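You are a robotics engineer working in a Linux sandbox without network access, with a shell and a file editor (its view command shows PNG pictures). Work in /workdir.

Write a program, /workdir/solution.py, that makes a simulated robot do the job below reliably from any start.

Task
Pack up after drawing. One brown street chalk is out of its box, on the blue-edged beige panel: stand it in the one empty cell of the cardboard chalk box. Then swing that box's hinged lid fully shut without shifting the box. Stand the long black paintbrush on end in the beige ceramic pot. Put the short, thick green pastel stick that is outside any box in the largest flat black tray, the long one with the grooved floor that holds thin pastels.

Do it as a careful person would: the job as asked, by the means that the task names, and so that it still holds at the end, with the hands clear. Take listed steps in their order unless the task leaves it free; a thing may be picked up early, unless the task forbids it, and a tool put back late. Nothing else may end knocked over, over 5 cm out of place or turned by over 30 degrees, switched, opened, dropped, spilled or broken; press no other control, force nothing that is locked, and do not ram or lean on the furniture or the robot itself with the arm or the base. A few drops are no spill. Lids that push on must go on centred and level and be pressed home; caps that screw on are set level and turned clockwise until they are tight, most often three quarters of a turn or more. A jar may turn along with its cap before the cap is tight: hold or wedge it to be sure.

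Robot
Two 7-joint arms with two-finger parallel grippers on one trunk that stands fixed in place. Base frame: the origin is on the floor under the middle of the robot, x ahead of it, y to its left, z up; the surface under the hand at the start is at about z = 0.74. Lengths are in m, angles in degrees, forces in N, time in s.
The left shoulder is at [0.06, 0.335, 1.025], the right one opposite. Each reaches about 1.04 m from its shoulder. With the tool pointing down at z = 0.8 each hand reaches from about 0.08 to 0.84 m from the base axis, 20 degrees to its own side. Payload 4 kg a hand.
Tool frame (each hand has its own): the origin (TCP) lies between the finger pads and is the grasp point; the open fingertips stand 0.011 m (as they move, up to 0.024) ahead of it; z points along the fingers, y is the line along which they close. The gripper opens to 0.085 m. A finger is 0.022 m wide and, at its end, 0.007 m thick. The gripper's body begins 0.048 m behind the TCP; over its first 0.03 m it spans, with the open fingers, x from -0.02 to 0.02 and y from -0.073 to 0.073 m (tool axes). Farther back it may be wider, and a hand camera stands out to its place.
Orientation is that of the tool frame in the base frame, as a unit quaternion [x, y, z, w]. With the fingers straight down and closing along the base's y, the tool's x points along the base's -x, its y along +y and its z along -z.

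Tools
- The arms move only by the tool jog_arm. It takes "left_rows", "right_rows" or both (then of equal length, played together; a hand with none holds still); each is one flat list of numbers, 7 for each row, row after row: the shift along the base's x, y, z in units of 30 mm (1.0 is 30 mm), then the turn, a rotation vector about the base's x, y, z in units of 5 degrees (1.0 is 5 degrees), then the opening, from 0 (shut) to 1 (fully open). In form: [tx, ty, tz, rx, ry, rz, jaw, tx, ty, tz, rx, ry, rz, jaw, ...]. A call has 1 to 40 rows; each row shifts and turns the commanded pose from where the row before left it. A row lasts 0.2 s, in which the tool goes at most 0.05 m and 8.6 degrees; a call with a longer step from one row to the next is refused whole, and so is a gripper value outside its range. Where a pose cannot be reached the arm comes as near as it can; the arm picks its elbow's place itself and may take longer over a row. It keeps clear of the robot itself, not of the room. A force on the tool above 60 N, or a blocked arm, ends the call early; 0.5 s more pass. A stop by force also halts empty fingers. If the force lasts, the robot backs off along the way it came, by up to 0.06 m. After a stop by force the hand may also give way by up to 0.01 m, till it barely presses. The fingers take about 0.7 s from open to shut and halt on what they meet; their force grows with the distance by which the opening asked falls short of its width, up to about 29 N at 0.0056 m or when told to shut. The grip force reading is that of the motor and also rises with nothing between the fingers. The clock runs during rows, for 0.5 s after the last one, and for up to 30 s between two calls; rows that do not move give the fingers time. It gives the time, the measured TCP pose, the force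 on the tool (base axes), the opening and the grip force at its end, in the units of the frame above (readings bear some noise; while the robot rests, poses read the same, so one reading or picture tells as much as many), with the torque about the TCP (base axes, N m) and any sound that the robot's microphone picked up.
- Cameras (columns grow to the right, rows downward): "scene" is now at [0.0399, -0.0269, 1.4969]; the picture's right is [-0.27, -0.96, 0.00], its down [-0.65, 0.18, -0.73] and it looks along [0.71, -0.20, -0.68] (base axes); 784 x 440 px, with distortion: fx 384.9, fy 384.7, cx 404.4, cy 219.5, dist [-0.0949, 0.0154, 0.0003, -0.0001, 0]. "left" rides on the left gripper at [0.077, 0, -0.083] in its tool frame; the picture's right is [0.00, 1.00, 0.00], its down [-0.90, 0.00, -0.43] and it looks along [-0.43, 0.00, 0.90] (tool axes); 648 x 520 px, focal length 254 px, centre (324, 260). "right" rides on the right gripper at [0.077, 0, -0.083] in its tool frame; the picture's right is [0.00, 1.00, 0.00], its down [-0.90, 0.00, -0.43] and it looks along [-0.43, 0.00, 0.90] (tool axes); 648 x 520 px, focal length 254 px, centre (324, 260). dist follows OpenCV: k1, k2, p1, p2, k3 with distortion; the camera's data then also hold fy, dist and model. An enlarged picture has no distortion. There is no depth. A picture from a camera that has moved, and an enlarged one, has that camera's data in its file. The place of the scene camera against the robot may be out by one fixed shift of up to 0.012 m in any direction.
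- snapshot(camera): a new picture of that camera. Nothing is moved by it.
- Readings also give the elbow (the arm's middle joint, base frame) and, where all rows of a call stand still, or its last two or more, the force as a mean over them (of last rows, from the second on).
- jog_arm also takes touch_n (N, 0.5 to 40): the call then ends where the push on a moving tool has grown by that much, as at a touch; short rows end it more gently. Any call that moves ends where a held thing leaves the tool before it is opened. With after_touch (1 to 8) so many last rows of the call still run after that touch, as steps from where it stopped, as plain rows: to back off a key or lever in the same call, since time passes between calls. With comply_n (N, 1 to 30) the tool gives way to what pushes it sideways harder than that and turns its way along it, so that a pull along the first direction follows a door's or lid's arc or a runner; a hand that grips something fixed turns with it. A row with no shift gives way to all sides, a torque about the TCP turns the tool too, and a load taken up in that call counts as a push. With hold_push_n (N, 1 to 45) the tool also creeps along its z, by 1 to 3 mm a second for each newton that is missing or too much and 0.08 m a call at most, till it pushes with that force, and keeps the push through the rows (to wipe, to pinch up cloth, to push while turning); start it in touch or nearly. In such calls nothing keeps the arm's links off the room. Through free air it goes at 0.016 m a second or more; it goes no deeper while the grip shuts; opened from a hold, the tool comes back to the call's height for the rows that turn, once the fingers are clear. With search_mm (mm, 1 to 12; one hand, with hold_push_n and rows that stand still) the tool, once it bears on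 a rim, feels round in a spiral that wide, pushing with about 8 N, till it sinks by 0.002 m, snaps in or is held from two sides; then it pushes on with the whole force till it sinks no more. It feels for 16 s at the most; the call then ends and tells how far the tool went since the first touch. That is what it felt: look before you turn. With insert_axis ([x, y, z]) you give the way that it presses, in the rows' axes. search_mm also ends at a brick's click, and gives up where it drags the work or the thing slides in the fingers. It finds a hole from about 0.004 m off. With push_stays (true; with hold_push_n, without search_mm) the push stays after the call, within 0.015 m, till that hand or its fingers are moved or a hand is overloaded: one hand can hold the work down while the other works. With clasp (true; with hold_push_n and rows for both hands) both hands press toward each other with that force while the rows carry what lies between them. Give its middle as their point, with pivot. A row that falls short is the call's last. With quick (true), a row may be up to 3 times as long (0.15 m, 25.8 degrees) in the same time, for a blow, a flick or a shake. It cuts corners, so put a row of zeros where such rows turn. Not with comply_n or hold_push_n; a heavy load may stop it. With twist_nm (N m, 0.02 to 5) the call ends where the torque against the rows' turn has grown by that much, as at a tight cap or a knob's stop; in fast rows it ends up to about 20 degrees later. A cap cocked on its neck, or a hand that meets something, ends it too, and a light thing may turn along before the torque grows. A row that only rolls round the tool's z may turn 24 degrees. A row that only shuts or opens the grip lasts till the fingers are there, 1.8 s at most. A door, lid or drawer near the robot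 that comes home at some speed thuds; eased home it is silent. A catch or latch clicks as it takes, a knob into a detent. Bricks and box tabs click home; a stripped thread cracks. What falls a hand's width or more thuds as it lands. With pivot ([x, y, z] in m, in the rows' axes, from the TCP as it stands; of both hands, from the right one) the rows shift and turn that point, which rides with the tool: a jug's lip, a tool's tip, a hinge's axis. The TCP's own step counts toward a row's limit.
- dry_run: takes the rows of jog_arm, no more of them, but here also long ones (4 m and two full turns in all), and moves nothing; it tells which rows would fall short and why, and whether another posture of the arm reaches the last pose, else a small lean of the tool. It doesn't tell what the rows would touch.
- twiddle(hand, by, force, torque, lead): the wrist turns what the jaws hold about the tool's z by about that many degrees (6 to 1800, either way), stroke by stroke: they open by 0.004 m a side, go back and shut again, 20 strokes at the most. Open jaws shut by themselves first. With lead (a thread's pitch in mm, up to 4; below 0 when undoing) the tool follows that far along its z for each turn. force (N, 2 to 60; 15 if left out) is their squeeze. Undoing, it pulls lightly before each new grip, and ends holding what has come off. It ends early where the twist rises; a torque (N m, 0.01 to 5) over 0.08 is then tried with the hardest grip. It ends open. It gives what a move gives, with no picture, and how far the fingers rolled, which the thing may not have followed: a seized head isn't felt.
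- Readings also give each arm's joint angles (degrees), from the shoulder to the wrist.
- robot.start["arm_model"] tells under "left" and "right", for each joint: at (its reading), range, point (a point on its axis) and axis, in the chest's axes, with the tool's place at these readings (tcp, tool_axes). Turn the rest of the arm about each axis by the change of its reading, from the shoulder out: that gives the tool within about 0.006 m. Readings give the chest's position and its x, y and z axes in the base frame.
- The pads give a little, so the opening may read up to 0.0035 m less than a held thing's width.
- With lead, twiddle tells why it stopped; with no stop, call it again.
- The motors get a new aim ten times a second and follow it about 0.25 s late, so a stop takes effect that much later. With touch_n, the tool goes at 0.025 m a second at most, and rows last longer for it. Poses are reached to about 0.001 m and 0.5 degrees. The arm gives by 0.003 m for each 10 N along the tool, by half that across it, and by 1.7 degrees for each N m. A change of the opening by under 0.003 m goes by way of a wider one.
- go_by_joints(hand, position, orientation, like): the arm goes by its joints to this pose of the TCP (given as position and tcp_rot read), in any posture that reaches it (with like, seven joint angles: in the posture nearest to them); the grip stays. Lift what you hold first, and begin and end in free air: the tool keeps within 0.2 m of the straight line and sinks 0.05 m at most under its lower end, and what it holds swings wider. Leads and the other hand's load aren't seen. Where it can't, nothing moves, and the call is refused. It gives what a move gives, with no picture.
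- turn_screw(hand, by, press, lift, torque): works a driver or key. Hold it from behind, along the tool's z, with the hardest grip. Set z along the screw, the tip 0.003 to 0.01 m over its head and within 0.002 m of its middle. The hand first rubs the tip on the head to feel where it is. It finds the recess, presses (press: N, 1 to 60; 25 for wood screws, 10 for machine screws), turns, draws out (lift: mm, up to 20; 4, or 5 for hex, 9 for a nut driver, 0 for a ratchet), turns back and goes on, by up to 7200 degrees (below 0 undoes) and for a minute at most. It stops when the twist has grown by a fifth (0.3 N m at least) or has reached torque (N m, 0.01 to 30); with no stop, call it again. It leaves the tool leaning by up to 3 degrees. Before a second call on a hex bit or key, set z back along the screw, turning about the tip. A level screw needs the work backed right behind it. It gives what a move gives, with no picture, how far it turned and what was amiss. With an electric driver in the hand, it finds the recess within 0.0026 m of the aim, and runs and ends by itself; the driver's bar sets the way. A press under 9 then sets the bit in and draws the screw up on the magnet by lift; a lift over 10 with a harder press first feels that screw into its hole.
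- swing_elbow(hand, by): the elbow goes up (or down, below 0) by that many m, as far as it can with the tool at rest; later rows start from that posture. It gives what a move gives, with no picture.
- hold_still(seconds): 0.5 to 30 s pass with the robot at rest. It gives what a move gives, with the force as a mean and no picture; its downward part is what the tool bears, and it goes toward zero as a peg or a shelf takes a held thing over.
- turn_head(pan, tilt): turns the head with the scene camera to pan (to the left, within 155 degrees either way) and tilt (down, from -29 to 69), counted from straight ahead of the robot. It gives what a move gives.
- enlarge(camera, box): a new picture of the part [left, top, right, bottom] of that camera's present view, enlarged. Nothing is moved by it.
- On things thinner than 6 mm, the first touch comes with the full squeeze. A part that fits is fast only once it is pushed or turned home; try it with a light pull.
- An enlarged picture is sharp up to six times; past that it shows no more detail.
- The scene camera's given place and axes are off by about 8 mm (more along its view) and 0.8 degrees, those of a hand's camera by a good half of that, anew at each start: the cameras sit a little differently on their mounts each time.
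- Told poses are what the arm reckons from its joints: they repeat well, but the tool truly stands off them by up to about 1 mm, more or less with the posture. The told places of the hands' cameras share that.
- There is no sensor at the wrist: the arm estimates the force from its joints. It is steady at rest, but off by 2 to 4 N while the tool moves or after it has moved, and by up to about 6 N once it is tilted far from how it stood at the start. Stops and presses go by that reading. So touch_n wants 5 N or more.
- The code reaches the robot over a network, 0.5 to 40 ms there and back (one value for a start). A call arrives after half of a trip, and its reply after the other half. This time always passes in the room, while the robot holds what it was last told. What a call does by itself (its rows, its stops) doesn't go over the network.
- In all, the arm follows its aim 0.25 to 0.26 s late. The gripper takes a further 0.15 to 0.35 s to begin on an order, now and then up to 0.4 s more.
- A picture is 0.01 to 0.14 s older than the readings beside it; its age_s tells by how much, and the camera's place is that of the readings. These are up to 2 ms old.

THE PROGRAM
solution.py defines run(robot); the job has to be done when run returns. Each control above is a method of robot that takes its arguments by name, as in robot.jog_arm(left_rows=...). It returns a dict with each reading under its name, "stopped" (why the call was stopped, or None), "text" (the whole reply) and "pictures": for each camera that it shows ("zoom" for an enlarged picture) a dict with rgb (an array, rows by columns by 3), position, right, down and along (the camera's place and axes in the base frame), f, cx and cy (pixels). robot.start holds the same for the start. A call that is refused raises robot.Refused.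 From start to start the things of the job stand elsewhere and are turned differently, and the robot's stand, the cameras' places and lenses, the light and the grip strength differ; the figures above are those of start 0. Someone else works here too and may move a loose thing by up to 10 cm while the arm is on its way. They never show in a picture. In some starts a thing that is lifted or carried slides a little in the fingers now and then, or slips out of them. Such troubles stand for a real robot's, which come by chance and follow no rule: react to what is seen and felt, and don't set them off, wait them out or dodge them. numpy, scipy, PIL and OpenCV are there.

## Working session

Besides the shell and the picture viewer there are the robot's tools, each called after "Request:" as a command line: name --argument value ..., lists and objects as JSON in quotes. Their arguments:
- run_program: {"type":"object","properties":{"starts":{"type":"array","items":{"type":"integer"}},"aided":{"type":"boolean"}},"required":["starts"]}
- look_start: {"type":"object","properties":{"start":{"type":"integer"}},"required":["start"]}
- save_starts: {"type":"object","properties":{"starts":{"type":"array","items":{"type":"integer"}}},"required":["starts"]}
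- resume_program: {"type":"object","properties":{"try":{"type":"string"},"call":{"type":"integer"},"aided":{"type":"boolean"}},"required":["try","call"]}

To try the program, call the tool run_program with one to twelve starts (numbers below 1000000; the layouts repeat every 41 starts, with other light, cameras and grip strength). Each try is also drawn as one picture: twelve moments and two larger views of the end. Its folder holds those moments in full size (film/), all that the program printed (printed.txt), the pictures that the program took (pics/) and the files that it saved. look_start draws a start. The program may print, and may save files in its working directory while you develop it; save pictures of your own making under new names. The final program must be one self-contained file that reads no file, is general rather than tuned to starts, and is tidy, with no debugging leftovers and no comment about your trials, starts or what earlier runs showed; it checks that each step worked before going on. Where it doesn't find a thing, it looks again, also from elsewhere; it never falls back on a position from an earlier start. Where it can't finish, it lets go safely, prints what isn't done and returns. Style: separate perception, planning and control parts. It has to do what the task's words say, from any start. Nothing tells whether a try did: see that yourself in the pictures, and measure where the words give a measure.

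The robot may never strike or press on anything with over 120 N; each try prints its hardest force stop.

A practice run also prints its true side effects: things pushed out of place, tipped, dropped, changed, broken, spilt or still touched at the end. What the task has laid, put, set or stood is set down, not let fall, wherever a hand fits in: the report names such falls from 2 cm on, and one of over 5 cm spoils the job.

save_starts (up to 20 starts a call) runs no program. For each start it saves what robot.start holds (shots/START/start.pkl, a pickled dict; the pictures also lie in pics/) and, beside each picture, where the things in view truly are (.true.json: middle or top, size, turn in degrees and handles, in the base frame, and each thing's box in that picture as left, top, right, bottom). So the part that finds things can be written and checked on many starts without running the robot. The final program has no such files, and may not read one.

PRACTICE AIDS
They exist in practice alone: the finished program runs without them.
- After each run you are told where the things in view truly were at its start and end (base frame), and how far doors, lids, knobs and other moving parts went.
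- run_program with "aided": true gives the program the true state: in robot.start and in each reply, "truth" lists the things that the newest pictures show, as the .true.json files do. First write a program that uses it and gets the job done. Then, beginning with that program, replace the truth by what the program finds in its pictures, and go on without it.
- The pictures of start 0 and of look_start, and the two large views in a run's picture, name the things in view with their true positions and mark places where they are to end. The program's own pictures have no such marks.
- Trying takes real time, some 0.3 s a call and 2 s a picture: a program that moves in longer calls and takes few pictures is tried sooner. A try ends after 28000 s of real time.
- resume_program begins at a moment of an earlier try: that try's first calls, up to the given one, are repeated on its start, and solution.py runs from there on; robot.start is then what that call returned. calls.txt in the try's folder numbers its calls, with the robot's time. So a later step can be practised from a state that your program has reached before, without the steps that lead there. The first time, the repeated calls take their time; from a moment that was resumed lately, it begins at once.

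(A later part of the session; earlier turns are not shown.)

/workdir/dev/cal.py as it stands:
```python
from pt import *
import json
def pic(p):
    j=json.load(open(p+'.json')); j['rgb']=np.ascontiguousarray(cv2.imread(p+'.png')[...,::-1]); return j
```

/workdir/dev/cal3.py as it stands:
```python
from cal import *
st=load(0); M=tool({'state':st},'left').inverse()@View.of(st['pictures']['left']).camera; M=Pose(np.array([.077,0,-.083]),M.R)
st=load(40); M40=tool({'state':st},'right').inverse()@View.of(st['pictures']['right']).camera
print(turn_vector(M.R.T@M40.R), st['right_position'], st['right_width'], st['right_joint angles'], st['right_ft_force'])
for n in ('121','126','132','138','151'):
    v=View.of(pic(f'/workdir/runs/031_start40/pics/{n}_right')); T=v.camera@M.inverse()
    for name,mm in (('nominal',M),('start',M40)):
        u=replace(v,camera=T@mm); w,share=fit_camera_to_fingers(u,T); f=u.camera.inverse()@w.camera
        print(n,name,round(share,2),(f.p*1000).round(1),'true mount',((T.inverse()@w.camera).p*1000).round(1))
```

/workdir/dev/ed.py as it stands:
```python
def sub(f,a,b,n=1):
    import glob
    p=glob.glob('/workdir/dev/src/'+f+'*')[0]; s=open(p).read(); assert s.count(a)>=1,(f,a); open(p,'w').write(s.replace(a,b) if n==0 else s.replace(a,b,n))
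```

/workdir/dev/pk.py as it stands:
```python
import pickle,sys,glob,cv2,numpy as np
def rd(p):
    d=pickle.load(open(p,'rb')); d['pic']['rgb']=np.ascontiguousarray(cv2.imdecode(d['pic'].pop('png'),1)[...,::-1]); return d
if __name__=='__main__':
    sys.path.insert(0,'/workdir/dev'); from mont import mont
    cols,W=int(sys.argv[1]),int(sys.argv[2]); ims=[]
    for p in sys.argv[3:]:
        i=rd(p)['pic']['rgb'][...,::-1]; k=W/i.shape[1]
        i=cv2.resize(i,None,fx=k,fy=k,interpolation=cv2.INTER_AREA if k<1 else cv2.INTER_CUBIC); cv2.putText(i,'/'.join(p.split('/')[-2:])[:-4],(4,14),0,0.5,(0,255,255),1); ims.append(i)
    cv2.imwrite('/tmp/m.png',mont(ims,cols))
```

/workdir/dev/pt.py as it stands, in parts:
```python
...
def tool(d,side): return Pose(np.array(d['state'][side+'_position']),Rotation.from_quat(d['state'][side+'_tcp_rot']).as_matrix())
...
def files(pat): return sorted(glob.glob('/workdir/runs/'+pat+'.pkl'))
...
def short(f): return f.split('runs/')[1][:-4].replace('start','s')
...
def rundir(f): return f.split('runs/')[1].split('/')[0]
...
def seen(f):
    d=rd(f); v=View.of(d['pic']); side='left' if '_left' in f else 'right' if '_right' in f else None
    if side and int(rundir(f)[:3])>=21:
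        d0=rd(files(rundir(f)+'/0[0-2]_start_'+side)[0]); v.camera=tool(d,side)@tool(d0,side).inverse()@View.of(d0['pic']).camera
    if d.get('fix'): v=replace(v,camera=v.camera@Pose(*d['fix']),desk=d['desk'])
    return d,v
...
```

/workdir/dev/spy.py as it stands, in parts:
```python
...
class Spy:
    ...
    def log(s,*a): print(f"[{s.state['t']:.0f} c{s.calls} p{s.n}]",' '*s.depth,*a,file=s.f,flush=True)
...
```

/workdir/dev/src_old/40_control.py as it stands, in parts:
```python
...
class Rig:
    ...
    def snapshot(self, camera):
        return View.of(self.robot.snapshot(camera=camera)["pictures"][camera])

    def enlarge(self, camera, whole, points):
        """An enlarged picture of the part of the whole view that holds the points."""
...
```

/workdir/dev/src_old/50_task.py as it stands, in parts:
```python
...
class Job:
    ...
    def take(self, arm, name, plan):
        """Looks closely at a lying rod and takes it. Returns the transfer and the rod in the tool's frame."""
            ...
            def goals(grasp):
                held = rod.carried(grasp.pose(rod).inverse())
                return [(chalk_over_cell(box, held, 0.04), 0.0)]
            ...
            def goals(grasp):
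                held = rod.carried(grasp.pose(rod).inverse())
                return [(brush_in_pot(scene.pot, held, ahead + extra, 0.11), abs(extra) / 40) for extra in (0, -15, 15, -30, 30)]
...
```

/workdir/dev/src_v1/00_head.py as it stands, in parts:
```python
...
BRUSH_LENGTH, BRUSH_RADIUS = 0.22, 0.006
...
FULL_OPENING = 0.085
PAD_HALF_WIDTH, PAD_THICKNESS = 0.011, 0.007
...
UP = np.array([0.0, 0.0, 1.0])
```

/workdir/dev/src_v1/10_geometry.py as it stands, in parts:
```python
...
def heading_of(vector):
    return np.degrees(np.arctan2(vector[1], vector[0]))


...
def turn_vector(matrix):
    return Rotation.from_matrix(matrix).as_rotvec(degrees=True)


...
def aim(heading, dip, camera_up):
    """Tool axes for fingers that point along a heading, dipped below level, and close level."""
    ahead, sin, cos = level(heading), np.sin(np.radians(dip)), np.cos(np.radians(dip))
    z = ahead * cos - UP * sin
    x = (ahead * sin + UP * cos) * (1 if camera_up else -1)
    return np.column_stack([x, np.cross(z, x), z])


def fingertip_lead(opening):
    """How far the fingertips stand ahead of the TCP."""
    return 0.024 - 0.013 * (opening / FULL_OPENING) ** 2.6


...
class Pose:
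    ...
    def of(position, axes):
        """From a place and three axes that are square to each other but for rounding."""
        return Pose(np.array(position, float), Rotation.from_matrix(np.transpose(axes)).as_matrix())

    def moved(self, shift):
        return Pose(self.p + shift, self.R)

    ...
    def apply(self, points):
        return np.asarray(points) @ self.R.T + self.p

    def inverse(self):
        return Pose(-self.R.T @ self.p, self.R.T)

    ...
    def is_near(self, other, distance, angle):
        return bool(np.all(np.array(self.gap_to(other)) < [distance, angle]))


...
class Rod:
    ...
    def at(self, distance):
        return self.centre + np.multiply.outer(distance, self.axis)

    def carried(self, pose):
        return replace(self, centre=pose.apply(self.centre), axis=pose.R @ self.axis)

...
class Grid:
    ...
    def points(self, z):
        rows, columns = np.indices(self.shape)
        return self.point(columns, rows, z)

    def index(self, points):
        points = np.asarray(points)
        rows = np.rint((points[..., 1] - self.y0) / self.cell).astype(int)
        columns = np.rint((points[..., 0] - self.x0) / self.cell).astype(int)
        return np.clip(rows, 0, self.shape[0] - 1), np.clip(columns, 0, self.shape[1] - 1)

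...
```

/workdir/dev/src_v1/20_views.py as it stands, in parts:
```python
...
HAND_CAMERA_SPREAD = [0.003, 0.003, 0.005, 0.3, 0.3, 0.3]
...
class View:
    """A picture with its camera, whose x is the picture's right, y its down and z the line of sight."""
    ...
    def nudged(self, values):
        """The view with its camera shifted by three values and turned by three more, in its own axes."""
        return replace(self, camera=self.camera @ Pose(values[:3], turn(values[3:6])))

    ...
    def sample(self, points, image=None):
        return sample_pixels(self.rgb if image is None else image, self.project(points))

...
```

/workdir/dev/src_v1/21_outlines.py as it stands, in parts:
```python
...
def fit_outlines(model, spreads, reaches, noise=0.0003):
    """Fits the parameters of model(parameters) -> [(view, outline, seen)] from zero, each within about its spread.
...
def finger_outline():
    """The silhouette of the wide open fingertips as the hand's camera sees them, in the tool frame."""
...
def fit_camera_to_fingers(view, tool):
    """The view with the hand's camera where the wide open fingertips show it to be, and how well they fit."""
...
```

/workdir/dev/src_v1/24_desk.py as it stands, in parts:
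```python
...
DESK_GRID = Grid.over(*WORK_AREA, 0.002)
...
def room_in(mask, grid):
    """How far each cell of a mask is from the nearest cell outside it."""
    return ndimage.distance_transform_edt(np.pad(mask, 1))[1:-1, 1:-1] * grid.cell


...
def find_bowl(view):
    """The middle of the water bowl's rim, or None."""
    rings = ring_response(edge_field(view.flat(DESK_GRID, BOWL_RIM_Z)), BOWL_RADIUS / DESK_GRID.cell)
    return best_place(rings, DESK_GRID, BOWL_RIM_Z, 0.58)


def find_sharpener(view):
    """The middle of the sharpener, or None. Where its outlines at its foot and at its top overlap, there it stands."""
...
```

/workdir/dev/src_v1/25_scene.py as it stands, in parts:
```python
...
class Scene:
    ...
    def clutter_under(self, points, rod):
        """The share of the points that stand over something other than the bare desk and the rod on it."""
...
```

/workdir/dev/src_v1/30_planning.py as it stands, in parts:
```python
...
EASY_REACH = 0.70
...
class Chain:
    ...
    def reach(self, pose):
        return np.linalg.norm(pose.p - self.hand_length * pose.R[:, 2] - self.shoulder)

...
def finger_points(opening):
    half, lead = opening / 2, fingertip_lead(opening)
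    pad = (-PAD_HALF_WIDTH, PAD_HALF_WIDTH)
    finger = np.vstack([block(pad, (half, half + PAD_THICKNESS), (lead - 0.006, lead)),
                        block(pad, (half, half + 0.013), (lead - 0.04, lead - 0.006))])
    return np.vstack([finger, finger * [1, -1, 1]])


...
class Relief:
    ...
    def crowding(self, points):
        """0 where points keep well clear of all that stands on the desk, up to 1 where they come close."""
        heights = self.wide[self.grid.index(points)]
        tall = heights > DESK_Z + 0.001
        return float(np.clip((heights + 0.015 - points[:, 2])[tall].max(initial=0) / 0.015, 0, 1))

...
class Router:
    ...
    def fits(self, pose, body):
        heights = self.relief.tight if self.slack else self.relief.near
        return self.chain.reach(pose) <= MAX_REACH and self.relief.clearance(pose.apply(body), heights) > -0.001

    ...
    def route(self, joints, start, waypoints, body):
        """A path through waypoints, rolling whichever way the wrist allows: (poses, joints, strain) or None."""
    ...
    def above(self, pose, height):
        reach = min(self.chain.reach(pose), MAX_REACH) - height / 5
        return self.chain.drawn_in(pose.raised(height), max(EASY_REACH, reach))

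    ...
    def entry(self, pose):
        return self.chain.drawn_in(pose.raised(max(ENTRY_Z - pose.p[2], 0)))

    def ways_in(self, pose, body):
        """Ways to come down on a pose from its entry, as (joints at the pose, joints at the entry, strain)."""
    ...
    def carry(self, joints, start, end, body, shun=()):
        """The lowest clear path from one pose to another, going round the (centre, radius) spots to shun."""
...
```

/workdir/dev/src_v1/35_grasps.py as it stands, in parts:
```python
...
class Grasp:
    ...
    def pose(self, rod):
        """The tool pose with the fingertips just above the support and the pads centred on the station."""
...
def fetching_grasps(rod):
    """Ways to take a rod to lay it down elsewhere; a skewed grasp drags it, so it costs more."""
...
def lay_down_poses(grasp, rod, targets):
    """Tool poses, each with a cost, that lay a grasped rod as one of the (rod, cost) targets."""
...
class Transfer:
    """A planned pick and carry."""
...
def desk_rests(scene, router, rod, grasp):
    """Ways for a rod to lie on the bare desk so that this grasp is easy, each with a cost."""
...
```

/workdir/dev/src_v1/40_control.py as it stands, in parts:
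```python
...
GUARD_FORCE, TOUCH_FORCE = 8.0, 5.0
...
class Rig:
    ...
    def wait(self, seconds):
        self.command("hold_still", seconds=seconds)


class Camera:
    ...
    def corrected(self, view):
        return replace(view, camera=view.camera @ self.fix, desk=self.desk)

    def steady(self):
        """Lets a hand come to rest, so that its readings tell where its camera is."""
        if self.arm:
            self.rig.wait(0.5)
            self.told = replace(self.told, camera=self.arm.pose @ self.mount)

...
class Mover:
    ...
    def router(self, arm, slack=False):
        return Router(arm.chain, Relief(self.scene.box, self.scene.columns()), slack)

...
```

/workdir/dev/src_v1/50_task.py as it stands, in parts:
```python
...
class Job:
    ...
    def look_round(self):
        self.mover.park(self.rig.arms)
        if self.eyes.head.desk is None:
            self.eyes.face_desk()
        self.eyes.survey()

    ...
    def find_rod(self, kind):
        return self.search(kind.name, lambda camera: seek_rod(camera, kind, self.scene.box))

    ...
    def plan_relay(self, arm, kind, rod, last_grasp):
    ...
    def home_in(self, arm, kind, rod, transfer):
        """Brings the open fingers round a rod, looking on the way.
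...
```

```bash
cd /workdir/dev; python3 - <<'E'
from ed import sub
sub('21','''    ticks = np.arange(-0.0135, 0.014, 0.0015)
    shifts = np.array(list(itertools.product(ticks, repeat=3)))[:, None]
    outside, inside = (view.sample(fingers.points + side * fingers.across - shifts, light)
                       for side in (0.0015, -0.0015))
    rough = replace(view, camera=view.camera.moved(shifts[np.clip(outside - inside, -1, 1).mean(1).argmax(), 0]))
    values, share = fit_outlines(lambda values: [(rough.nudged(values), fingers, all_seen)],
                                 HAND_CAMERA_SPREAD, (0.002, 0.0015, 0.001))
    return rough.nudged(values), share
''','''    ticks = np.linspace(-0.0165, 0.0165, 23)

    def fitted(depths):
        shifts = np.array(list(itertools.product(ticks, ticks, depths)))[:, None] @ view.camera.R.T
        outside, inside = (view.sample(fingers.points + side * fingers.across - shifts, light)
                           for side in (0.0015, -0.0015))
        rough = replace(view, camera=view.camera.moved(shifts[np.clip(outside - inside, -1, 1).mean(1).argmax(), 0]))
        values, share = fit_outlines(lambda values: [(rough.nudged(values), fingers, all_seen)],
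                                     HAND_CAMERA_SPREAD, (0.002, 0.0015, 0.001))
        return rough.nudged(values), share

    return max(map(fitted, np.linspace(-0.024, 0.024, 25).reshape(5, 5)), key=lambda fit: fit[1])
''')
sub('40','''        self.mount = arm.pose.inverse() @ self.told.camera if arm else None
        self.fix, self.desk = Pose(np.zeros(3), np.eye(3)), None
''','''        self.fix, self.mount, self.desk = Pose(np.zeros(3), np.eye(3)), None, None
''')
sub('40','''    def steady(self):
        """Lets a hand come to rest, so that its readings tell where its camera is."""
        if self.arm:
            self.rig.wait(0.5)
            self.told = replace(self.told, camera=self.arm.pose @ self.mount)

    def whole(self):
        self.steady()
        view = View.of(self.rig.robot.snapshot(camera=self.name)["pictures"][self.name])
        self.told = replace(view, camera=self.told.camera) if self.arm else view
        return self.corrected(self.told)

    def close_up(self, points):
        """An enlarged picture of the part of the view that holds the points."""
        self.steady()
        size''','''    def steady(self):
        """Lets a hand come to rest, so that its readings tell where its camera is."""
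        if self.arm:
            self.rig.wait(0.5)

    def mounted(self, view):
        """The view with a hand's camera put where the hand's readings say. Its first view tells how it is mounted."""
        if self.arm is None:
            return view
        self.mount = self.mount or self.arm.pose.inverse() @ view.camera
        return replace(view, camera=self.arm.pose @ self.mount)

    def whole(self):
        self.steady()
        self.told = self.mounted(View.of(self.rig.robot.snapshot(camera=self.name)["pictures"][self.name]))
        return self.corrected(self.told)

    def close_up(self, points):
        """An enlarged picture of the part of the view that holds the points."""
        self.steady()
        self.told = self.mounted(self.told)
        size''')
sub('40','''        view = View.of(self.rig.robot.enlarge(camera=self.name, box=box)["pictures"]["zoom"])
        return self.corrected(replace(view, camera=self.told.camera) if self.arm else view)
''','''        view = View.of(self.rig.robot.enlarge(camera=self.name, box=box)["pictures"]["zoom"])
        return self.corrected(self.mounted(view))
''')
E
cat > cal4.py <<'E'
from cal import *
import time
for f in files('02[79]_start*/*calibrate*'):
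    d=rd(f); side='left' if '_left' in f else 'right'; T=tool(d,side); v=View.of(d['pic']); m=T.inverse()@v.camera
    t0=time.time(); w,share=fit_camera_to_fingers(v,T); dt=time.time()-t0
    new=T.inverse()@w.camera
    g=sorted(x for x in files(rundir(f)+'/*look_at_rod_'+side) if x>f)
    old=''
    if g:
        d1=rd(g[0]); d0=rd(files(rundir(f)+'/0[0-2]_start_'+side)[0]); o=tool(d0,side).inverse()@View.of(d0['pic']).camera@Pose(*d1['fix'])
        old=f"vs old {((new.p-o.p)*1000).round(1)} {turn_vector(new.R.T@o.R).round(2)}"
    print(short(f),'told',(m.p*1000).round(1),f'{share:.2f}',(new.p*1000).round(1),old,f'{dt:.1f}s')
E
python3 cal4.py | sed 's/  */ /g'; python3 cal3.py
```

```text
027_s0/09_calibrate_left told [ 76.9 -0.2 -83.1] 0.99 [ 74.1 -2.5 -78.4] vs old [ 0.2 -0.1 0.2] [ 0.17 -0.05 -0.01] 0.7s
027_s0/32_calibrate_right told [ 78.4 0.5 -82.3] 0.89 [ 77.1 -1.4 -84.1] vs old [0.2 0.1 0.2] [ 0.15 0.05 -0.03] 0.6s
027_s24/09_calibrate_left told [ 76.7 0. -83.3] 0.98 [ 78.1 0.8 -81.3] vs old [0.1 0.3 0.1] [ 0.07 0.13 -0.04] 0.6s
027_s24/32_calibrate_right told [ 78.4 1. -82.3] 0.86 [ 78.3 -0.4 -81.5] vs old [0.2 0.2 0.2] [0.11 0.11 0.01] 0.6s
027_s25/09_calibrate_left told [ 76.8 0.1 -83.1] 0.99 [ 74.3 3.3 -86.5] vs old [0.1 0.2 0.1] [0.09 0.09 0.01] 0.5s
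027_s25/33_calibrate_right told [ 78.2 -1.1 -82.5] 0.89 [ 80.1 2.7 -86.2] vs old [0.2 0.4 0.2] [ 0.16 0.15 -0.05] 0.6s
027_s26/09_calibrate_left told [ 76.8 -0.4 -83.2] 0.98 [ 78.9 0.5 -88. ] vs old [-0.2 -0. -0.2] [-0.14 -0.02 -0. ] 0.5s
027_s26/32_calibrate_right told [ 75.2 0.5 -82.9] 0.90 [ 75.7 -4.2 -80.5] vs old [-0.1 0. -0.1] [-0.05 0.01 -0. ] 0.6s
027_s27/09_calibrate_left told [ 76.9 -0. -83. ] 0.98 [ 77.7 3.2 -79.3] vs old [-0.2 0.1 -0.2] [-0.14 0.04 -0.03] 0.6s
027_s27/33_calibrate_right told [ 75.3 -0.1 -82.8] 0.53 [ 86.9 6. -81.9] vs old [ 4.6 2.8 -5.3] [-0.16 0.03 -0.23] 0.6s
027_s28/09_calibrate_left told [ 76.5 0.1 -83. ] 1.00 [ 78.7 3.7 -91.8] vs old [ 0.1 -0.1 0. ] [ 0.03 -0.04 -0.01] 0.6s
027_s28/35_calibrate_right told [ 77.5 1.2 -82.5] 0.86 [ 80.4 0.2 -85.9] vs old [ 0.1 -0.4 0. ] [ 0.03 -0.17 0.08] 0.6s
027_s29/09_calibrate_left told [ 77.1 -0.1 -82.8] 0.98 [ 78.7 -0.6 -84.1] vs old [-0.2 -0.1 -0.2] [-0.12 -0.07 -0.02] 0.6s
027_s29/33_calibrate_right told [ 77.6 -1.3 -82.3] 0.88 [ 81.6 -3.8 -76.7] vs old [-0.1 -0.2 -0. ] [-0.04 -0.08 0.03] 0.7s
027_s4/09_calibrate_left told [ 76.9 -0.3 -82.9] 0.98 [ 77.6 -2.7 -84.7] vs old [ 0.2 -0.4 0.2] [ 0.16 -0.15 0.05] 0.6s
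027_s4/32_calibrate_right told [ 75. -0.8 -82.6] 0.89 [ 75.2 -0.8 -81.6] vs old [ 0.3 -0.3 0.3] [ 0.22 -0.11 0.03] 0.6s
027_s5/09_calibrate_left told [ 76.7 -0. -83.1] 0.99 [ 78.5 1.1 -87.5] vs old [-0.1 0.1 -0.1] [-0.04 0.06 -0. ] 0.6s
027_s5/33_calibrate_right told [ 77.2 1.8 -82.4] 0.89 [ 79.1 0.2 -83.1] vs old [0. 0.3 0. ] [ 0.02 0.12 -0.04] 0.6s
027_s6/09_calibrate_left told [ 76.9 0.2 -83.1] 0.99 [ 79.2 -0.2 -85.2] vs old [-0. -0.1 -0. ] [-0. -0.05 0.02] 0.6s
027_s6/33_calibrate_right told [ 76.4 -1.5 -82.8] 0.88 [ 76.9 -2.2 -83.3] vs old [0.1 0.2 0.1] [ 0.1 0.09 -0.06] 0.5s
029_s0/09_calibrate_left told [ 76.7 0.1 -82.8] 0.99 [ 74.1 -2.5 -78.4] vs old [ 0.3 -0.1 0.3] [ 0.21 -0.05 0.01] 0.6s
029_s0/32_calibrate_right told [ 78.5 0.2 -82.5] 0.89 [ 77.1 -1.6 -84. ] vs old [ 0.3 -0.1 0.3] [ 0.22 -0.04 0.01] 0.6s
029_s24/09_calibrate_left told [ 76.8 -0.2 -83.1] 0.98 [ 78. 0.8 -81.3] vs old [0.1 0.3 0.1] [ 0.04 0.12 -0.03] 0.6s
029_s24/32_calibrate_right told [ 78.2 0.8 -82.1] 0.88 [ 78.2 -0.4 -81.5] vs old [0.1 0.3 0.1] [ 0.08 0.11 -0.02] 0.6s
029_s28/09_calibrate_left told [ 76.6 -0.1 -82.9] 1.00 [ 78.8 3.6 -91.6] vs old [ 0.2 -0.1 0.2] [ 0.15 -0.05 -0. ] 0.5s
029_s28/33_calibrate_right told [ 77.5 1.5 -82.3] 0.86 [ 80.4 0.4 -85.9] vs old [ 0.1 -0.3 0.1] [ 0.05 -0.1 0.04] 0.6s
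029_s42/09_calibrate_left told [ 76.7 0.3 -82.8] 0.99 [ 78.1 -3.3 -85.4] vs old [-0.1 0.3 -0.1] [-0.04 0.11 -0.05] 0.6s
029_s42/32_calibrate_right told [ 77.9 -0.8 -82.6] 0.87 [ 79.6 0.1 -77.8] vs old [-0.1 -0. -0.1] [-0.07 -0.01 0. ] 0.6s
029_s49/09_calibrate_left told [ 76.7 -0.2 -82.8] 0.98 [ 79.8 -9.3 -77.7] vs old [ 0. -0.4 0.1] [ 0.05 -0.19 0.05] 0.6s
029_s49/33_calibrate_right told [ 77.1 -1.9 -82.6] 0.88 [ 79.7 4.6 -83. ] vs old [ 0.2 -0.3 0.2] [ 0.12 -0.14 0.01] 0.6s
029_s53/09_calibrate_left told [ 76.9 -0.2 -83. ] 0.98 [ 78.7 3.4 -83.7] vs old [-0.1 0.1 -0.1] [-0.1 0.07 0.03] 0.6s
029_s53/32_calibrate_right told [ 75.9 -1.2 -82.6] 0.88 [ 74.1 2.5 -78. ] vs old [-0.1 0.1 -0.1] [-0.1 0.02 -0. ] 0.6s
029_s56/09_calibrate_left told [ 77. 0.4 -82.8] 0.99 [ 76.4 3.3 -84.5] vs old [ 0.1 -0.3 0.1] [ 0.06 -0.12 0.02] 0.7s
029_s56/32_calibrate_right told [ 77.7 1.2 -82.6] 0.85 [ 81.6 1. -91.9] vs old [ 0.2 -0.1 0.2] [ 0.14 -0.05 -0.02] 0.6s
029_s62/09_calibrate_left told [ 75.2 -0.1 -79.5] 0.98 [ 83.9 0.1 -90.8] vs old [ 0. -0.4 0. ] [ 0.02 -0.15 0.03] 0.6s
029_s62/35_calibrate_right told [ 76. -1.6 -82.8] 0.79 [ 78.6 0.8 -76. ] vs old [ 0.1 -0.1 0.1] [ 0.07 -0.06 0.02] 0.6s
[-0.1095  0.1323  0.1514] [0.4316, -0.1585, 1.0832] 0.0851 [-6.7, 18.2, -43.8, 83.1, 12.5, 83.6, 143.1] [0.0, 0.0, 0.0]
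121 nominal 0.87 [  3.   -8.3 -11.4] true mount [ 89.3   3.  -89.7]
121 start 0.87 [  2.1  -8.9 -19. ] true mount [ 89.5   2.8 -89.6]
126 nominal 0.91 [  2.9  -8.2 -11.4] true mount [ 89.3   2.9 -89.7]
126 start 0.91 [  1.9  -8.8 -19. ] true mount [ 89.4   2.7 -89.6]
132 nominal 0.75 [  3.1  -8.1 -11.5] true mount [ 89.3   3.1 -89.9]
132 start 0.76 [  2.1  -8.8 -19.2] true mount [ 89.5   2.9 -89.7]
138 nominal 0.88 [  3.   -8.3 -11.4] true mount [ 89.4   3.  -89.8]
138 start 0.88 [  2.1  -8.9 -19.1] true mount [ 89.5   2.8 -89.6]
151 nominal 0.88 [  3.   -8.2 -11.4] true mount [ 89.3   3.  -89.8]
151 start 0.88 [  2.1  -8.9 -19.1] true mount [ 89.5   2.8 -89.6]
```

```bash
cd /workdir/dev; cat > cal5.py <<'E'
from cal import *
for run,side in(('029_start62','left'),('027_start27','right'),('029_start56','right')):
    print(run)
    for f in files(run+'/*_'+side):
        d=rd(f); T=tool(d,side); v=View.of(d['pic']); m=T.inverse()@v.camera
        print('  ',short(f)[8:],(m.p*1000).round(1),end=';')
    print()
E
python3 cal5.py | sed 's/  */ /g'; grep fit_camera ../runs/027_start27/log.txt; python3 pk.py 1 900 ../runs/027_start27/33_calibrate_right.pkl
```

```text
029_start62
 02_s_left [ 75.4 0.1 -80. ]; 09_calibrate_left [ 75.2 -0.1 -79.5]; 12_look_at_rod_left [ 75.3 0. -79.8]; 13_look_at_rod_left [ 75.1 0.2 -79.8]; 14_look_at_rod_left [ 75.3 -0.2 -79.6]; 15_look_at_rod_left [ 75.2 0.1 -79.9]; 16_straddle_left [ 75.2 -0.1 -80. ]; 17_look_at_rod_left [ 75.2 -0.3 -79.5]; 18_look_at_rod_left [ 75.3 0.2 -79.7]; 19_look_at_rod_left [ 75.3 -0.1 -79.5]; 20_straddle_left [ 75.5 0.2 -80. ];
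027_start27
 01_s_right [ 78.4 -0.8 -82.6]; 33_calibrate_right [ 75.3 -0.1 -82.8]; 36_look_at_rod_right [ 78.5 1. -83.2]; 37_look_at_rod_right [ 78.5 0.8 -83.4]; 48_look_at_rod_right [ 75.7 -1.2 -82.4]; 49_look_at_rod_right [ 75.3 -1. -82.1]; 50_look_at_rod_right [ 75.6 -1.1 -82.3]; 51_straddle_right [ 75.2 -0.8 -81.8]; 52_look_at_rod_right [ 75.2 -0.4 -82. ]; 53_look_at_rod_right [ 78.7 0.7 -82.9]; 54_look_at_rod_right [ 78.9 0.6 -83.1]; 55_straddle_right [ 78.8 0.6 -83.1]; 68_look_at_rod_right [ 75.2 0.6 -83.3]; 69_look_at_rod_right [ 75. 0.5 -83.6]; 70_straddle_right [ 75.3 1. -83.4];
029_start56
 01_s_right [ 75.4 -0.5 -82.8]; 32_calibrate_right [ 77.7 1.2 -82.6]; 35_look_at_rod_right [ 77.6 1. -82.4]; 36_look_at_rod_right [ 77.5 1. -82.6]; 37_straddle_right [ 77.6 1.3 -82.7]; 38_look_at_rod_right [ 75.5 0.4 -83. ]; 39_look_at_rod_right [ 75.9 0.4 -82.3]; 40_look_at_rod_right [ 75.9 0.2 -82.1]; 41_straddle_right [ 75.8 0.2 -82.2]; 55_look_at_rod_right [ 75.1 -0.3 -82.9]; 56_look_at_rod_right [ 75.5 0.1 -83.2]; 57_straddle_right [ 75.4 -0.1 -83.2];
[29 c13 p10]    fit_camera_to_fingers -> (V, 0.984) 
[217 c99 p34]    fit_camera_to_fingers -> (V, 0.871) 
```

View /tmp/m.png

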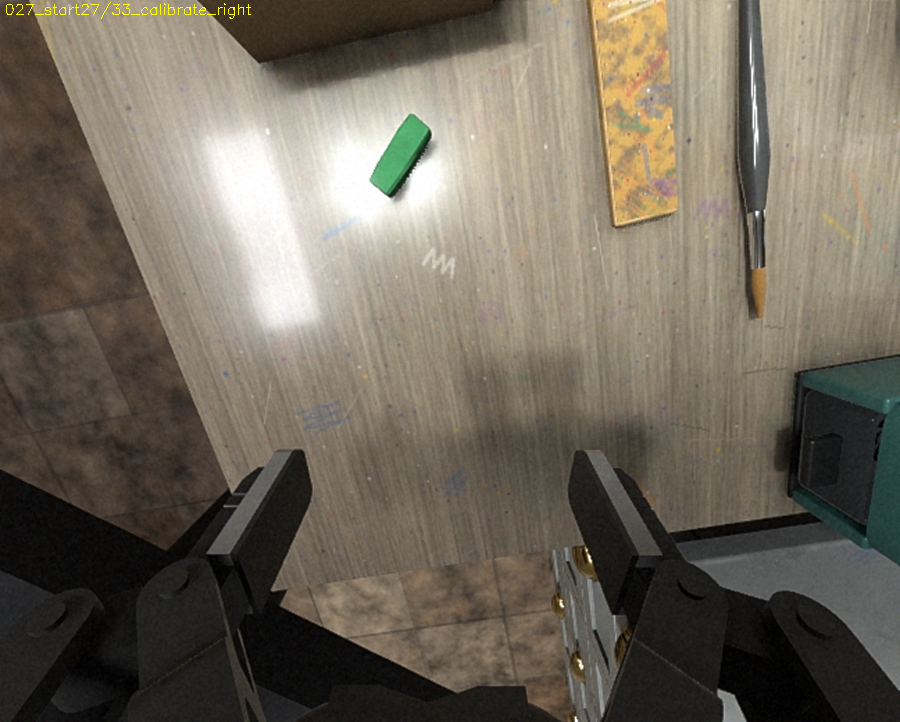

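```bash
cd /workdir/dev; cp src_v1/40_control.py src/40_control.py; cat > cal6.py <<'E'
from cal import *
d=rd(files('027_start27/*calibrate_right')[0]); T=tool(d,'right'); view=View.of(d['pic'])
fingers = finger_outline().carried(T)
light = cv2.GaussianBlur(np.log(view.rgb.mean(2, dtype=np.float32) + 10), (0, 0), 1.2)
ticks = np.linspace(-0.0165, 0.0165, 23)
for dep in np.arange(-0.01,0.0141,0.002):
    loc=np.array(list(itertools.product(ticks, ticks, [dep])))[:, None]; shifts=loc@view.camera.R.T
    o,i=(view.sample(fingers.points + side * fingers.across - shifts, light) for side in (0.0015, -0.0015))
    sc=np.clip(o-i,-1,1).mean(1); k=sc.argmax()
    rough = replace(view, camera=view.camera.moved(shifts[k,0]))
    values, share = fit_outlines(lambda values: [(rough.nudged(values), fingers, all_seen)], HAND_CAMERA_SPREAD, (0.002, 0.0015, 0.001))
    print((loc[k,0]*1000).round(1),round(float(sc[k]),3),(values[:3]*1000).round(1),round(share,2))
E
python3 cal6.py
```

```text
[  7.5 -12.  -10. ] 0.256 [ 0.3 -0.8  1.2] 0.42
[  7.5 -12.   -8. ] 0.341 [ 0.3 -0.8 -0.7] 0.42
[  6.  -10.5  -6. ] 0.378 [ 0.1 -0.4  1.8] 0.53
[  6.  -10.5  -4. ] 0.458 [ 0.1 -0.4 -0.2] 0.52
[  6. -12.  -2.] 0.34 [ 0.1  0.9 -2. ] 0.52
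[ 4.5 -9.   0. ] 0.375 [-0.9  0.2  2.5] 0.87
[ 3.  -7.5  2. ] 0.382 [ 0.5 -1.3  0.5] 0.87
[ 3.  -7.5  4. ] 0.387 [ 0.5 -1.3 -1.5] 0.87
[ 1.5 -6.   6. ] 0.284 [ 1.  -1.7 -0.8] 0.49
[ 1.5 -6.   8. ] 0.339 [ 0.9 -1.6 -2.4] 0.48
[ 0.  -4.5 10. ] 0.266 [ 0.6 -1.4  0.4] 0.4
[ 0. -6. 12.] 0.324 [ 0.6  0.  -1.5] 0.42
[12.   7.5 14. ] 0.265 [-0.1  0.6 -1.9] 0.4
```

```bash
cd /workdir/dev; python3 - <<'E'
from ed import sub
sub('21','''    def fitted(depths):
        shifts = np.array(list(itertools.product(ticks, ticks, depths)))[:, None] @ view.camera.R.T
        outside, inside = (view.sample(fingers.points + side * fingers.across - shifts, light)
                           for side in (0.0015, -0.0015))
        rough = replace(view, camera=view.camera.moved(shifts[np.clip(outside - inside, -1, 1).mean(1).argmax(), 0]))
''','''    def fitted(depth):
        shifts = np.array(list(itertools.product(ticks, ticks, [depth])))[:, None] @ view.camera.R.T
        outside, inside = (view.sample(fingers.points + side * fingers.across - shifts, light)
                           for side in (0.0015, -0.0015))
        weaker_finger = np.clip(outside - inside, -0.7, 0.7).reshape(len(shifts), 2, -1).mean(2).min(1)
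        rough = replace(view, camera=view.camera.moved(shifts[weaker_finger.argmax(), 0]))
''')
sub('21','''    ticks = np.linspace(-0.0165, 0.0165, 23)
''','''    ticks = np.linspace(-0.018, 0.018, 37)
''')
sub('21','''np.linspace(-0.024, 0.024, 25).reshape(5, 5))''','''np.linspace(-0.03, 0.03, 31))''')
E
cat > cal7.py <<'E'
from cal import *
import time,os
out=[]
for f in files('02[3-9]_start*/*calibrate*'):
    d=rd(f); side='left' if '_left' in f else 'right'; T=tool(d,side); v=View.of(d['pic'])
    t0=time.time(); w,share=fit_camera_to_fingers(v,T); dt=time.time()-t0
    new=T.inverse()@w.camera
    g=sorted(x for x in files(rundir(f)+'/*look_at_rod_'+side) if x>f); e=0
    if g:
        d1=rd(g[0]); d0=rd(files(rundir(f)+'/0[0-2]_start_'+side)[0]); o=tool(d0,side).inverse()@View.of(d0['pic']).camera@Pose(*d1['fix']); e=np.linalg.norm(new.p-o.p)*1000
    out.append(f'{share:.2f}/{e:.1f}')
print(*out,dt)
E
python3 cal7.py; python3 cal3.py
```

```text
0.88/0.1 0.99/0.2 0.87/0.3 0.99/0.2 0.89/0.2 0.98/0.3 0.85/0.3 0.98/0.1 0.88/0.2 0.98/0.3 0.81/0.4 0.99/0.2 0.86/0.1 0.99/0.4 0.84/0.2 0.98/0.3 0.87/0.5 0.99/0.4 0.89/0.3 0.98/0.3 0.86/0.3 0.99/0.2 0.89/0.4 0.98/0.4 0.91/0.0 0.98/0.3 0.87/0.3 1.00/0.1 0.86/0.4 0.98/0.3 0.88/0.2 0.99/0.4 0.89/0.5 0.99/0.2 0.89/0.3 0.99/0.1 0.88/0.2 0.99/0.4 0.89/0.4 0.98/0.3 0.88/0.3 1.00/0.3 0.86/0.2 0.99/0.3 0.87/0.2 0.98/0.4 0.88/0.3 0.98/0.3 0.88/0.2 0.99/0.3 0.87/0.2 0.98/0.4 0.79/0.2 2.3554177284240723
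[-0.1095  0.1323  0.1514] [0.4316, -0.1585, 1.0832] 0.0851 [-6.7, 18.2, -43.8, 83.1, 12.5, 83.6, 143.1] [0.0, 0.0, 0.0]
121 nominal 0.87 [  3.   -8.2 -11.4] true mount [ 89.3   3.  -89.8]
121 start 0.87 [  2.1  -8.9 -19.1] true mount [ 89.5   2.8 -89.6]
126 nominal 0.91 [  2.9  -8.1 -11.4] true mount [ 89.2   2.9 -89.8]
126 start 0.91 [  2.   -8.8 -19. ] true mount [ 89.4   2.7 -89.6]
132 nominal 0.76 [  3.1  -8.2 -11.5] true mount [ 89.3   3.1 -89.9]
132 start 0.76 [  2.2  -8.8 -19.2] true mount [ 89.5   2.9 -89.7]
138 nominal 0.88 [  3.   -8.3 -11.4] true mount [ 89.4   3.  -89.8]
138 start 0.88 [  2.1  -8.9 -19.1] true mount [ 89.5   2.8 -89.6]
151 nominal 0.88 [  3.   -8.2 -11.4] true mount [ 89.3   3.  -89.8]
151 start 0.88 [  2.1  -8.8 -19.1] true mount [ 89.5   2.9 -89.7]
```

```bash
cd /workdir/dev; cat > herr.py <<'E'
from cal import *
for run in sorted({rundir(f) for f in files('02[679]_start*/*survey*')}):
    line=run
    for f in files(run+'/*survey*')[2:4]:
        d,v=seen(f); b=find_bowl(v); s=find_sharpener(v); sh=d['sh']
        line+=f"  bowl{None if b is None else ((b-sh-[0.799,-0.156,0.8])[:2]*1000).round()} sharp{None if s is None else ((s-sh)[:2]*1000-[601,-297]).round()}"
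    print(line)
E
python3 herr.py | sed 's/  */ /g'; grep -E "TRUE bristle|seek_rod -> Rod|look_at_rod ->" ../runs/029_start49/log.txt | cut -c1-140 | sed 's/  */ /g' | sed -n 7,24p
```

```text
026_start16 bowl[-1. -1.] sharp[ 4. -2.] bowl[-1. -1.] sharp[ 4. -2.]
026_start17 bowl[5. 3.] sharp[8. 1.] bowl[-3. -1.] sharp[ 1. -3.]
026_start18 bowl[1. 1.] sharp[ 3. -1.] bowl[-1. -1.] sharp[ 0. -0.]
026_start19 bowl[-1. -1.] sharp[ 3. -2.] bowl[-1. 1.] sharp[1. 2.]
026_start20 bowl[1. 3.] sharp[ 7. -1.] bowl[-1. 1.] sharp[ 5. -3.]
026_start21 bowl[-3. -1.] sharp[ 0. -3.] bowl[-1. 1.] sharp[2. 1.]
026_start22 bowl[3. 1.] sharp[4. 1.] bowl[-1. -1.] sharp[-0. -0.]
026_start23 bowl[1. 1.] sharp[ 4. -1.] bowl[-1. 3.] sharp[1. 1.]
027_start0 bowl[-1. 0.] sharp[-0. 2.] bowl[1. 2.] sharp[2. 4.]
027_start24 bowl[-3. -1.] sharp[ 1. -1.] bowl[1. 1.] sharp[4. 0.]
027_start25 bowl[1. 1.] sharp[3. 2.] bowl[-1. 1.] sharp[1. 2.]
027_start26 bowl[1. 1.] sharp[ 1. -0.] bowl[-3. 1.] sharp[-2. 1.]
027_start27 bowl[3. 1.] sharp[ 6. -2.] bowl[-1. -1.] sharp[ 4. -4.]
027_start28 bowl[-1. -0.] sharp[-1. 2.] bowl[-1. 4.] sharp[-0. 4.]
027_start29 bowl[1. 1.] sharp[ 7. -3.] bowl[-3. 1.] sharp[ 4. -3.]
027_start4 bowl[-1. 1.] sharp[ 2. -1.] bowl[1. 1.] sharp[5. 1.]
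027_start5 bowl[3. 3.] sharp[8. 1.] bowl[-3. -3.] sharp[ 3. -5.]
027_start6 bowl[-3. -1.] sharp[-2. 1.] bowl[-1. 1.] sharp[-0. 5.]
029_start0 bowl[-1. 0.] sharp[1. 2.] bowl[1. 2.] sharp[1. 3.]
029_start24 bowl[1. 1.] sharp[5. 0.] bowl[-3. -1.] sharp[ 1. -1.]
029_start28 bowl[-1. 2.] sharp[-0. 2.] bowl[-1. 2.] sharp[1. 3.]
029_start42 bowl[3. 1.] sharp[ 7. -0.] bowl[-1. -3.] sharp[ 3. -4.]
029_start49 bowl[3. 3.] sharp[7. 0.] bowl[-1. -1.] sharp[ 2. -2.]
029_start53 bowl[1. 1.] sharp[3. 3.] bowl[-3. -1.] sharp[ 0. -1.]
029_start56 bowl[-1. 1.] sharp[1. 2.] bowl[-1. 1.] sharp[1. 2.]
029_start62 bowl[-1. -2.] sharp[-1. 1.] bowl[-1. 2.] sharp[-1. 4.]
[110 c50 p18] look_at_rod -> Rod([0.8503 0.33 0.7525] h45.8 t0.0) 
[113 c53 p19] look_at_rod -> Rod([0.8504 0.3305 0.7525] h45.4 t0.0) 
[201 c96 p33] seek_rod -> Rod([ 0.6838 -0.0973 0.746 ] h-130.0 t0.0) cpu5
[238 c112 p37] look_at_rod -> Rod([ 0.6793 -0.1006 0.746 ] h-131.9 t0.0) 
[241 c115 p37] TRUE bristle brush [0.62, -0.177, 0.746] -131.0 0 
[259 c124 p45] seek_rod -> Rod([ 0.6206 -0.1785 0.746 ] h-129.4 t0.0) cpu5
[286 c136 p48] look_at_rod -> Rod([ 0.6195 -0.1807 0.746 ] h-131.9 t0.0) 
[289 c139 p49] look_at_rod -> Rod([ 0.6185 -0.1817 0.746 ] h-131.9 t0.0) 
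[312 c151 p50] TRUE bristle brush [0.553, -0.121, 0.746] 144.0 0 tool[-4.6 -1.2 61.5] dip79.8 w0.0227
[312 c151 p51] look_at_rod -> Rod([ 0.5499 -0.1199 0.746 ] h143.7 t0.0) cpu5
[337 c157 p52] look_at_rod -> Rod([ 0.5522 -0.1221 0.746 ] h144.3 t0.0) 
[340 c160 p53] look_at_rod -> Rod([ 0.5523 -0.122 0.746 ] h144.3 t0.0) 
[361 c169 p54] TRUE bristle brush [0.977, -0.219, 0.963] 9.0 82 tool[-21.7 -0.7 29.8] dip27.9 w0.0123
[380 c178 p56] TRUE bristle brush [0.989, -0.217, 0.853] 10.0 79 
[380 c181 p60] seek_rod -> Rod([0.5316 0.0247 0.747 ] h46.0 t0.0) 
[399 c192 p67] look_at_rod -> Rod([0.5334 0.0264 0.747 ] h44.0 t0.0) 
[402 c195 p68] look_at_rod -> Rod([0.5335 0.0261 0.747 ] h44.0 t0.0) 
```

```bash
cd /workdir/dev; python3 - <<'E'
from ed import sub
sub('00','from dataclasses import dataclass, replace','from dataclasses import dataclass, field, replace')
sub('25','''    brush_top: np.ndarray = None    # the middle of what stands out of the pot
''','''    brush_top: np.ndarray = None    # the middle of what stands out of the pot
    snags: list = field(default_factory=list)       # where the two fingertips were when something stopped them
''')
sub('25','''        return float((self.clutter[DESK_GRID.index(points)] & apart).mean())
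''','''        return float((self.clutter[DESK_GRID.index(points)] & apart).mean())

    def snagged(self, tips):
        """Whether the fingertips have been stopped more than once on their way down to about these places."""
        gaps = (np.linalg.norm((tips[:, None] - snag)[..., :2], axis=-1).min(1).max() for snag in self.snags)
        return sum(gap < 0.01 for gap in gaps) > 1
''')
sub('30','''def hand_points(opening):''','''def fingertips(tool, opening):
    return tool.apply([[0, side * (opening + PAD_THICKNESS) / 2, fingertip_lead(opening)] for side in (1, -1)])


def hand_points(opening):''')
sub('35','''def plan_transfer(router, scene, rod, grasps, goals, plunge=0.0, patience=14):
    """The cheapest grasp and arm posture from which the rod can be carried to a goal, or None.

    goals(grasp, rod) yields (tool pose, cost). From the goal the hand has to be able to go down by `plunge`.
    """
    relief, chain = router.relief, router.chain
    options = []
    for grasp in grasps:
        pose, body = grasp.pose(rod), hand_points(grasp.opening(rod))
        if router.fits(pose, body) and pose.apply(body)[:, 2].min() > rod.foot_z:
            fingers = pose.apply(finger_points(grasp.opening(rod)))
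            low = fingers[fingers[:, 2] < rod.foot_z + 0.016]
            options.append((grasp.cost + 2 * relief.crowding(pose.apply(body)) + 6 * scene.clutter_under(low, rod)
                            + max(chain.reach(pose) - EASY_REACH, 0) / 0.03, grasp))
    best = None
    for cost, grasp in sorted(options, key=lambda item: item[0]):
''','''def with_room(router, scene, rod, grasps):
    """The grasps or nudges for which the hand has room at the rod, as (cost, grasp), the cheapest first."""
    options = []
    for grasp in grasps:
        pose, opening = grasp.pose(rod), grasp.opening(rod)
        body = hand_points(opening)
        if (router.fits(pose, body) and pose.apply(body)[:, 2].min() > rod.foot_z
                and not scene.snagged(fingertips(pose, opening))):
            fingers = pose.apply(finger_points(opening))
            clutter = scene.clutter_under(fingers[fingers[:, 2] < rod.foot_z + 0.016], rod)
            options.append((grasp.cost + 2 * router.relief.crowding(pose.apply(body)) + 6 * clutter
                            + max(router.chain.reach(pose) - EASY_REACH, 0) / 0.03, grasp))
    return sorted(options, key=lambda item: item[0])


def plan_transfer(router, scene, rod, grasps, goals, plunge=0.0, patience=14):
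    """The cheapest grasp and arm posture from which the rod can be carried to a goal, or None.

    goals(grasp, rod) yields (tool pose, cost). From the goal the hand has to be able to go down by `plunge`.
    """
    relief, chain, best = router.relief, router.chain, None
    for cost, grasp in with_room(router, scene, rod, grasps):
''')
sub('35','''def chalk_over_cell(''','''NUDGE_WAY, NUDGE_GAP = 0.045, 0.001


@dataclass
class Nudge:
    """A way to rake a lying rod sideways with the shut fingertips. They point against the way it goes, plus `skew`."""
    side: int       # 1 to move it to its left, -1 to its right
    skew: float
    dip: float
    camera_up: bool
    station: float
    cost: float

    def opening(self, rod):
        return 0.0

    def way(self, rod):
        return self.side * np.cross(UP, rod.axis)

    def pose(self, rod):
        """The tool pose with the fingertips just above the support and just beyond the rod."""
        way = self.way(rod)
        R = aim(heading_of(-way) + self.skew, self.dip, self.camera_up)
        fingers = finger_points(0.0) @ R.T
        lowest = fingers[:, 2].min()
        tips = fingers[fingers[:, 2] < lowest + 2 * rod.radius]
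        tcp = rod.at(self.station - tips.mean(0) @ rod.axis) - way * ((tips @ way).max() + rod.radius + 0.003)
        return Pose(np.r_[tcp[:2], rod.foot_z + NUDGE_GAP - lowest], R)


def plan_nudge(router, scene, rod, patience=30):
    """The cheapest way to rake a rod towards the side where it has more room, or None."""
    room = np.minimum(room_in(~scene.clutter, DESK_GRID), 0.03)
    line = rod.at(np.linspace(-0.5, 0.5, 12) * rod.length)
    side = max((1, -1), key=lambda sign: room[DESK_GRID.index(line + sign * NUDGE_WAY * np.cross(UP, rod.axis))].sum())
    stations = np.linspace(-0.45, 0.45, 19) * rod.length if rod.length > FULL_OPENING else [0.0]
    balance = BRUSH_BELLY if rod.length == BRUSH_LENGTH else 0.0
    nudges = [Nudge(side, skew, dip, camera_up, station, abs(station - balance) / 0.02 + abs(skew) / 90)
              for skew in either_way(30, 60, 90) for dip in (60, 70, 80) for camera_up in (True, False)
              for station in stations]
    body = hand_points(0.0)
    for _, nudge in with_room(router, scene, rod, nudges)[:patience]:
        pose = nudge.pose(rod)
        end = pose.moved(NUDGE_WAY * nudge.way(rod))
        for joints, entry_joints, _ in router.ways_in(pose, body):
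            if router.route(joints, pose, [end, router.above(end, 0.04)], body):
                return Transfer(nudge, router.entry(pose), entry_joints, end)
    return None


def chalk_over_cell(''')
sub('35','''    """A planned pick and carry."""
    grasp: Grasp
''','''    """A planned pick and carry, or a planned nudge."""
    grasp: object
''')
sub('00','''BRUSH_FOOT = -0.106     # where its handle is seen to end, from its middle
''','''BRUSH_FOOT = -0.106     # where its handle is seen to end, from its middle
BRUSH_BELLY = 0.025     # where it is thickest
''')
sub('35','abs(station - 0.025) / 0.02)','abs(station - BRUSH_BELLY) / 0.02)')
sub('35','for station in (0.025, 0.035, 0.017, 0.05)]','for station in (BRUSH_BELLY, 0.035, 0.017, 0.05)]')
sub('40','''    def release(self):''','''    def rake(self, arm, way):
        """Draws the fingertips over the desk, no farther than they go lightly, and lifts them off."""
        arm.line(arm.pose.moved(NUDGE_WAY * way), 0.004, GUARD_FORCE)
        arm.line(arm.pose.moved(-0.003 * way))
        arm.line(self.router(arm).above(arm.pose, 0.04), 0.012)

    def release(self):''')
sub('50','''        A rod that can't be taken so where it lies is first laid on the bare desk.
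''','''        A rod that can't be taken so where it lies is first laid on the bare desk, or else raked clear.
''')
sub('50','''                carrier, transfer = self.plan_relay(arm, kind, rod, min(grasps, key=lambda grasp: grasp.cost))
            rod, arrived = self.home_in(carrier, kind, rod, transfer)
            if arrived:
''','''                carrier, transfer = self.plan_detour(arm, kind, rod, min(grasps, key=lambda grasp: grasp.cost))
            rod, arrived = self.home_in(carrier, kind, rod, transfer)
            if arrived and isinstance(transfer.grasp, Nudge):
                self.mover.rake(carrier, transfer.grasp.way(rod))
                self.look_round()
                rod = self.find_rod(kind)
            elif arrived:
''')
sub('50','''    def plan_relay(self, arm, kind, rod, last_grasp):
        rests = desk_rests(self.scene, self.mover.router(arm), rod, last_grasp)
        carriers = sorted(self.rig.arms, key=lambda other: other is not arm)
        for slack, carrier in itertools.product((False, True), carriers):
            transfer = plan_transfer(self.mover.router(carrier, slack), self.scene, rod, fetching_grasps(rod),
                                     lambda grasp, rod: lay_down_poses(grasp, rod, rests))
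            if transfer:
''','''    def plan_detour(self, arm, kind, rod, last_grasp):
        """Gives a hand and its plan to bring the rod to a place where it is easier to take."""
        rests = desk_rests(self.scene, self.mover.router(arm), rod, last_grasp)
        relay = partial(plan_transfer, grasps=fetching_grasps(rod), goals=partial(lay_down_poses, targets=rests))
        carriers = sorted(self.rig.arms, key=lambda other: other is not arm)
        for slack, plan, carrier in itertools.product((False, True), (relay, plan_nudge), carriers):
            transfer = plan(self.mover.router(carrier, slack), self.scene, rod)
            if transfer:
''')
sub('00','from dataclasses import dataclass, field, replace\n','from dataclasses import dataclass, field, replace\nfrom functools import partial\n')
sub('50','''            if not (pose.is_near(planned, 0.02, 15) and router.fits(pose, body)):
                break
''','''            if not (pose.is_near(planned, 0.02, 15) and with_room(router, self.scene, rod, [grasp])):
                break
''')
sub('50','''        router, body = self.mover.router(arm, slack=True), hand_points(grasp.opening(rod))
''','''        router = self.mover.router(arm, slack=True)
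''')
sub('50','''            if arm.pose.p[2] > pose.p[2] + 0.004:
                return False
''','''            if arm.pose.p[2] > pose.p[2] + 0.004:
                self.scene.snags.append(fingertips(arm.pose, arm.width))
                return False
''')
E
grep -n "field" src/*.py | head -30
```

```text
src/00_head.py:8:from dataclasses import dataclass, field, replace
src/22_box.py:5:def edge_field(image):
src/22_box.py:9:    field = (slope ** 2).mean(2)
src/22_box.py:10:    return field / (abs(field) + 4.0)
src/22_box.py:13:def ring_response(field, radius, square_heading=None):
src/22_box.py:24:    return sum(cv2.filter2D(np.float32(part(field)), -1, np.float32(part(kernel))) for part in (np.real, np.imag))
src/22_box.py:29:    discs = np.clip(ring_response(edge_field(view.flat(grid, CHALK_TOP_Z)), CHALK_RADIUS / grid.cell), 0, 0.45)
src/22_box.py:99:    fields = (edge_field(3 * view.flat(grid, CHALK_TOP_Z)) for view in views)
src/22_box.py:100:    rings = np.mean([cv2.dilate(ring_response(field, radius, heading_of(box.back)), grid.disc(0.002))
src/22_box.py:101:                     for field in fields], axis=0)
src/22_box.py:107:    field, blur = edge_field(view.rgb.astype(np.float32)), 0.001 / view.pixel_size(box.middle)
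src/22_box.py:108:    field = cv2.GaussianBlur(np.dstack([field.real, field.imag]).astype(np.float32), (0, 0), blur)
src/22_box.py:114:        score = score - np.real(sample_pixels(field, pixels).mean(1) @ [1, 1j] / direction) / 3
src/24_desk.py:63:    field = edge_field(colours)
src/24_desk.py:66:    rings = (ring_response(field, POT_RADIUS / grid.cell) + ring_response(field, POT_BORE / grid.cell)) / 2
src/24_desk.py:83:    rings = ring_response(edge_field(view.flat(DESK_GRID, BOWL_RIM_Z)), BOWL_RADIUS / DESK_GRID.cell)
src/24_desk.py:119:    field = (np.gradient(fine, axis=1) + 1j * np.gradient(fine, axis=0)) ** 2
src/24_desk.py:120:    field *= black / (abs(field) + 1e-4)
src/24_desk.py:121:    grain = np.angle(field.sum())
src/24_desk.py:122:    parallel = share_around(np.real(field * np.exp(-1j * grain)), grid, 0.004)
src/25_scene.py:11:    snags: list = field(default_factory=list)       # where the two fingertips were when something stopped them
```

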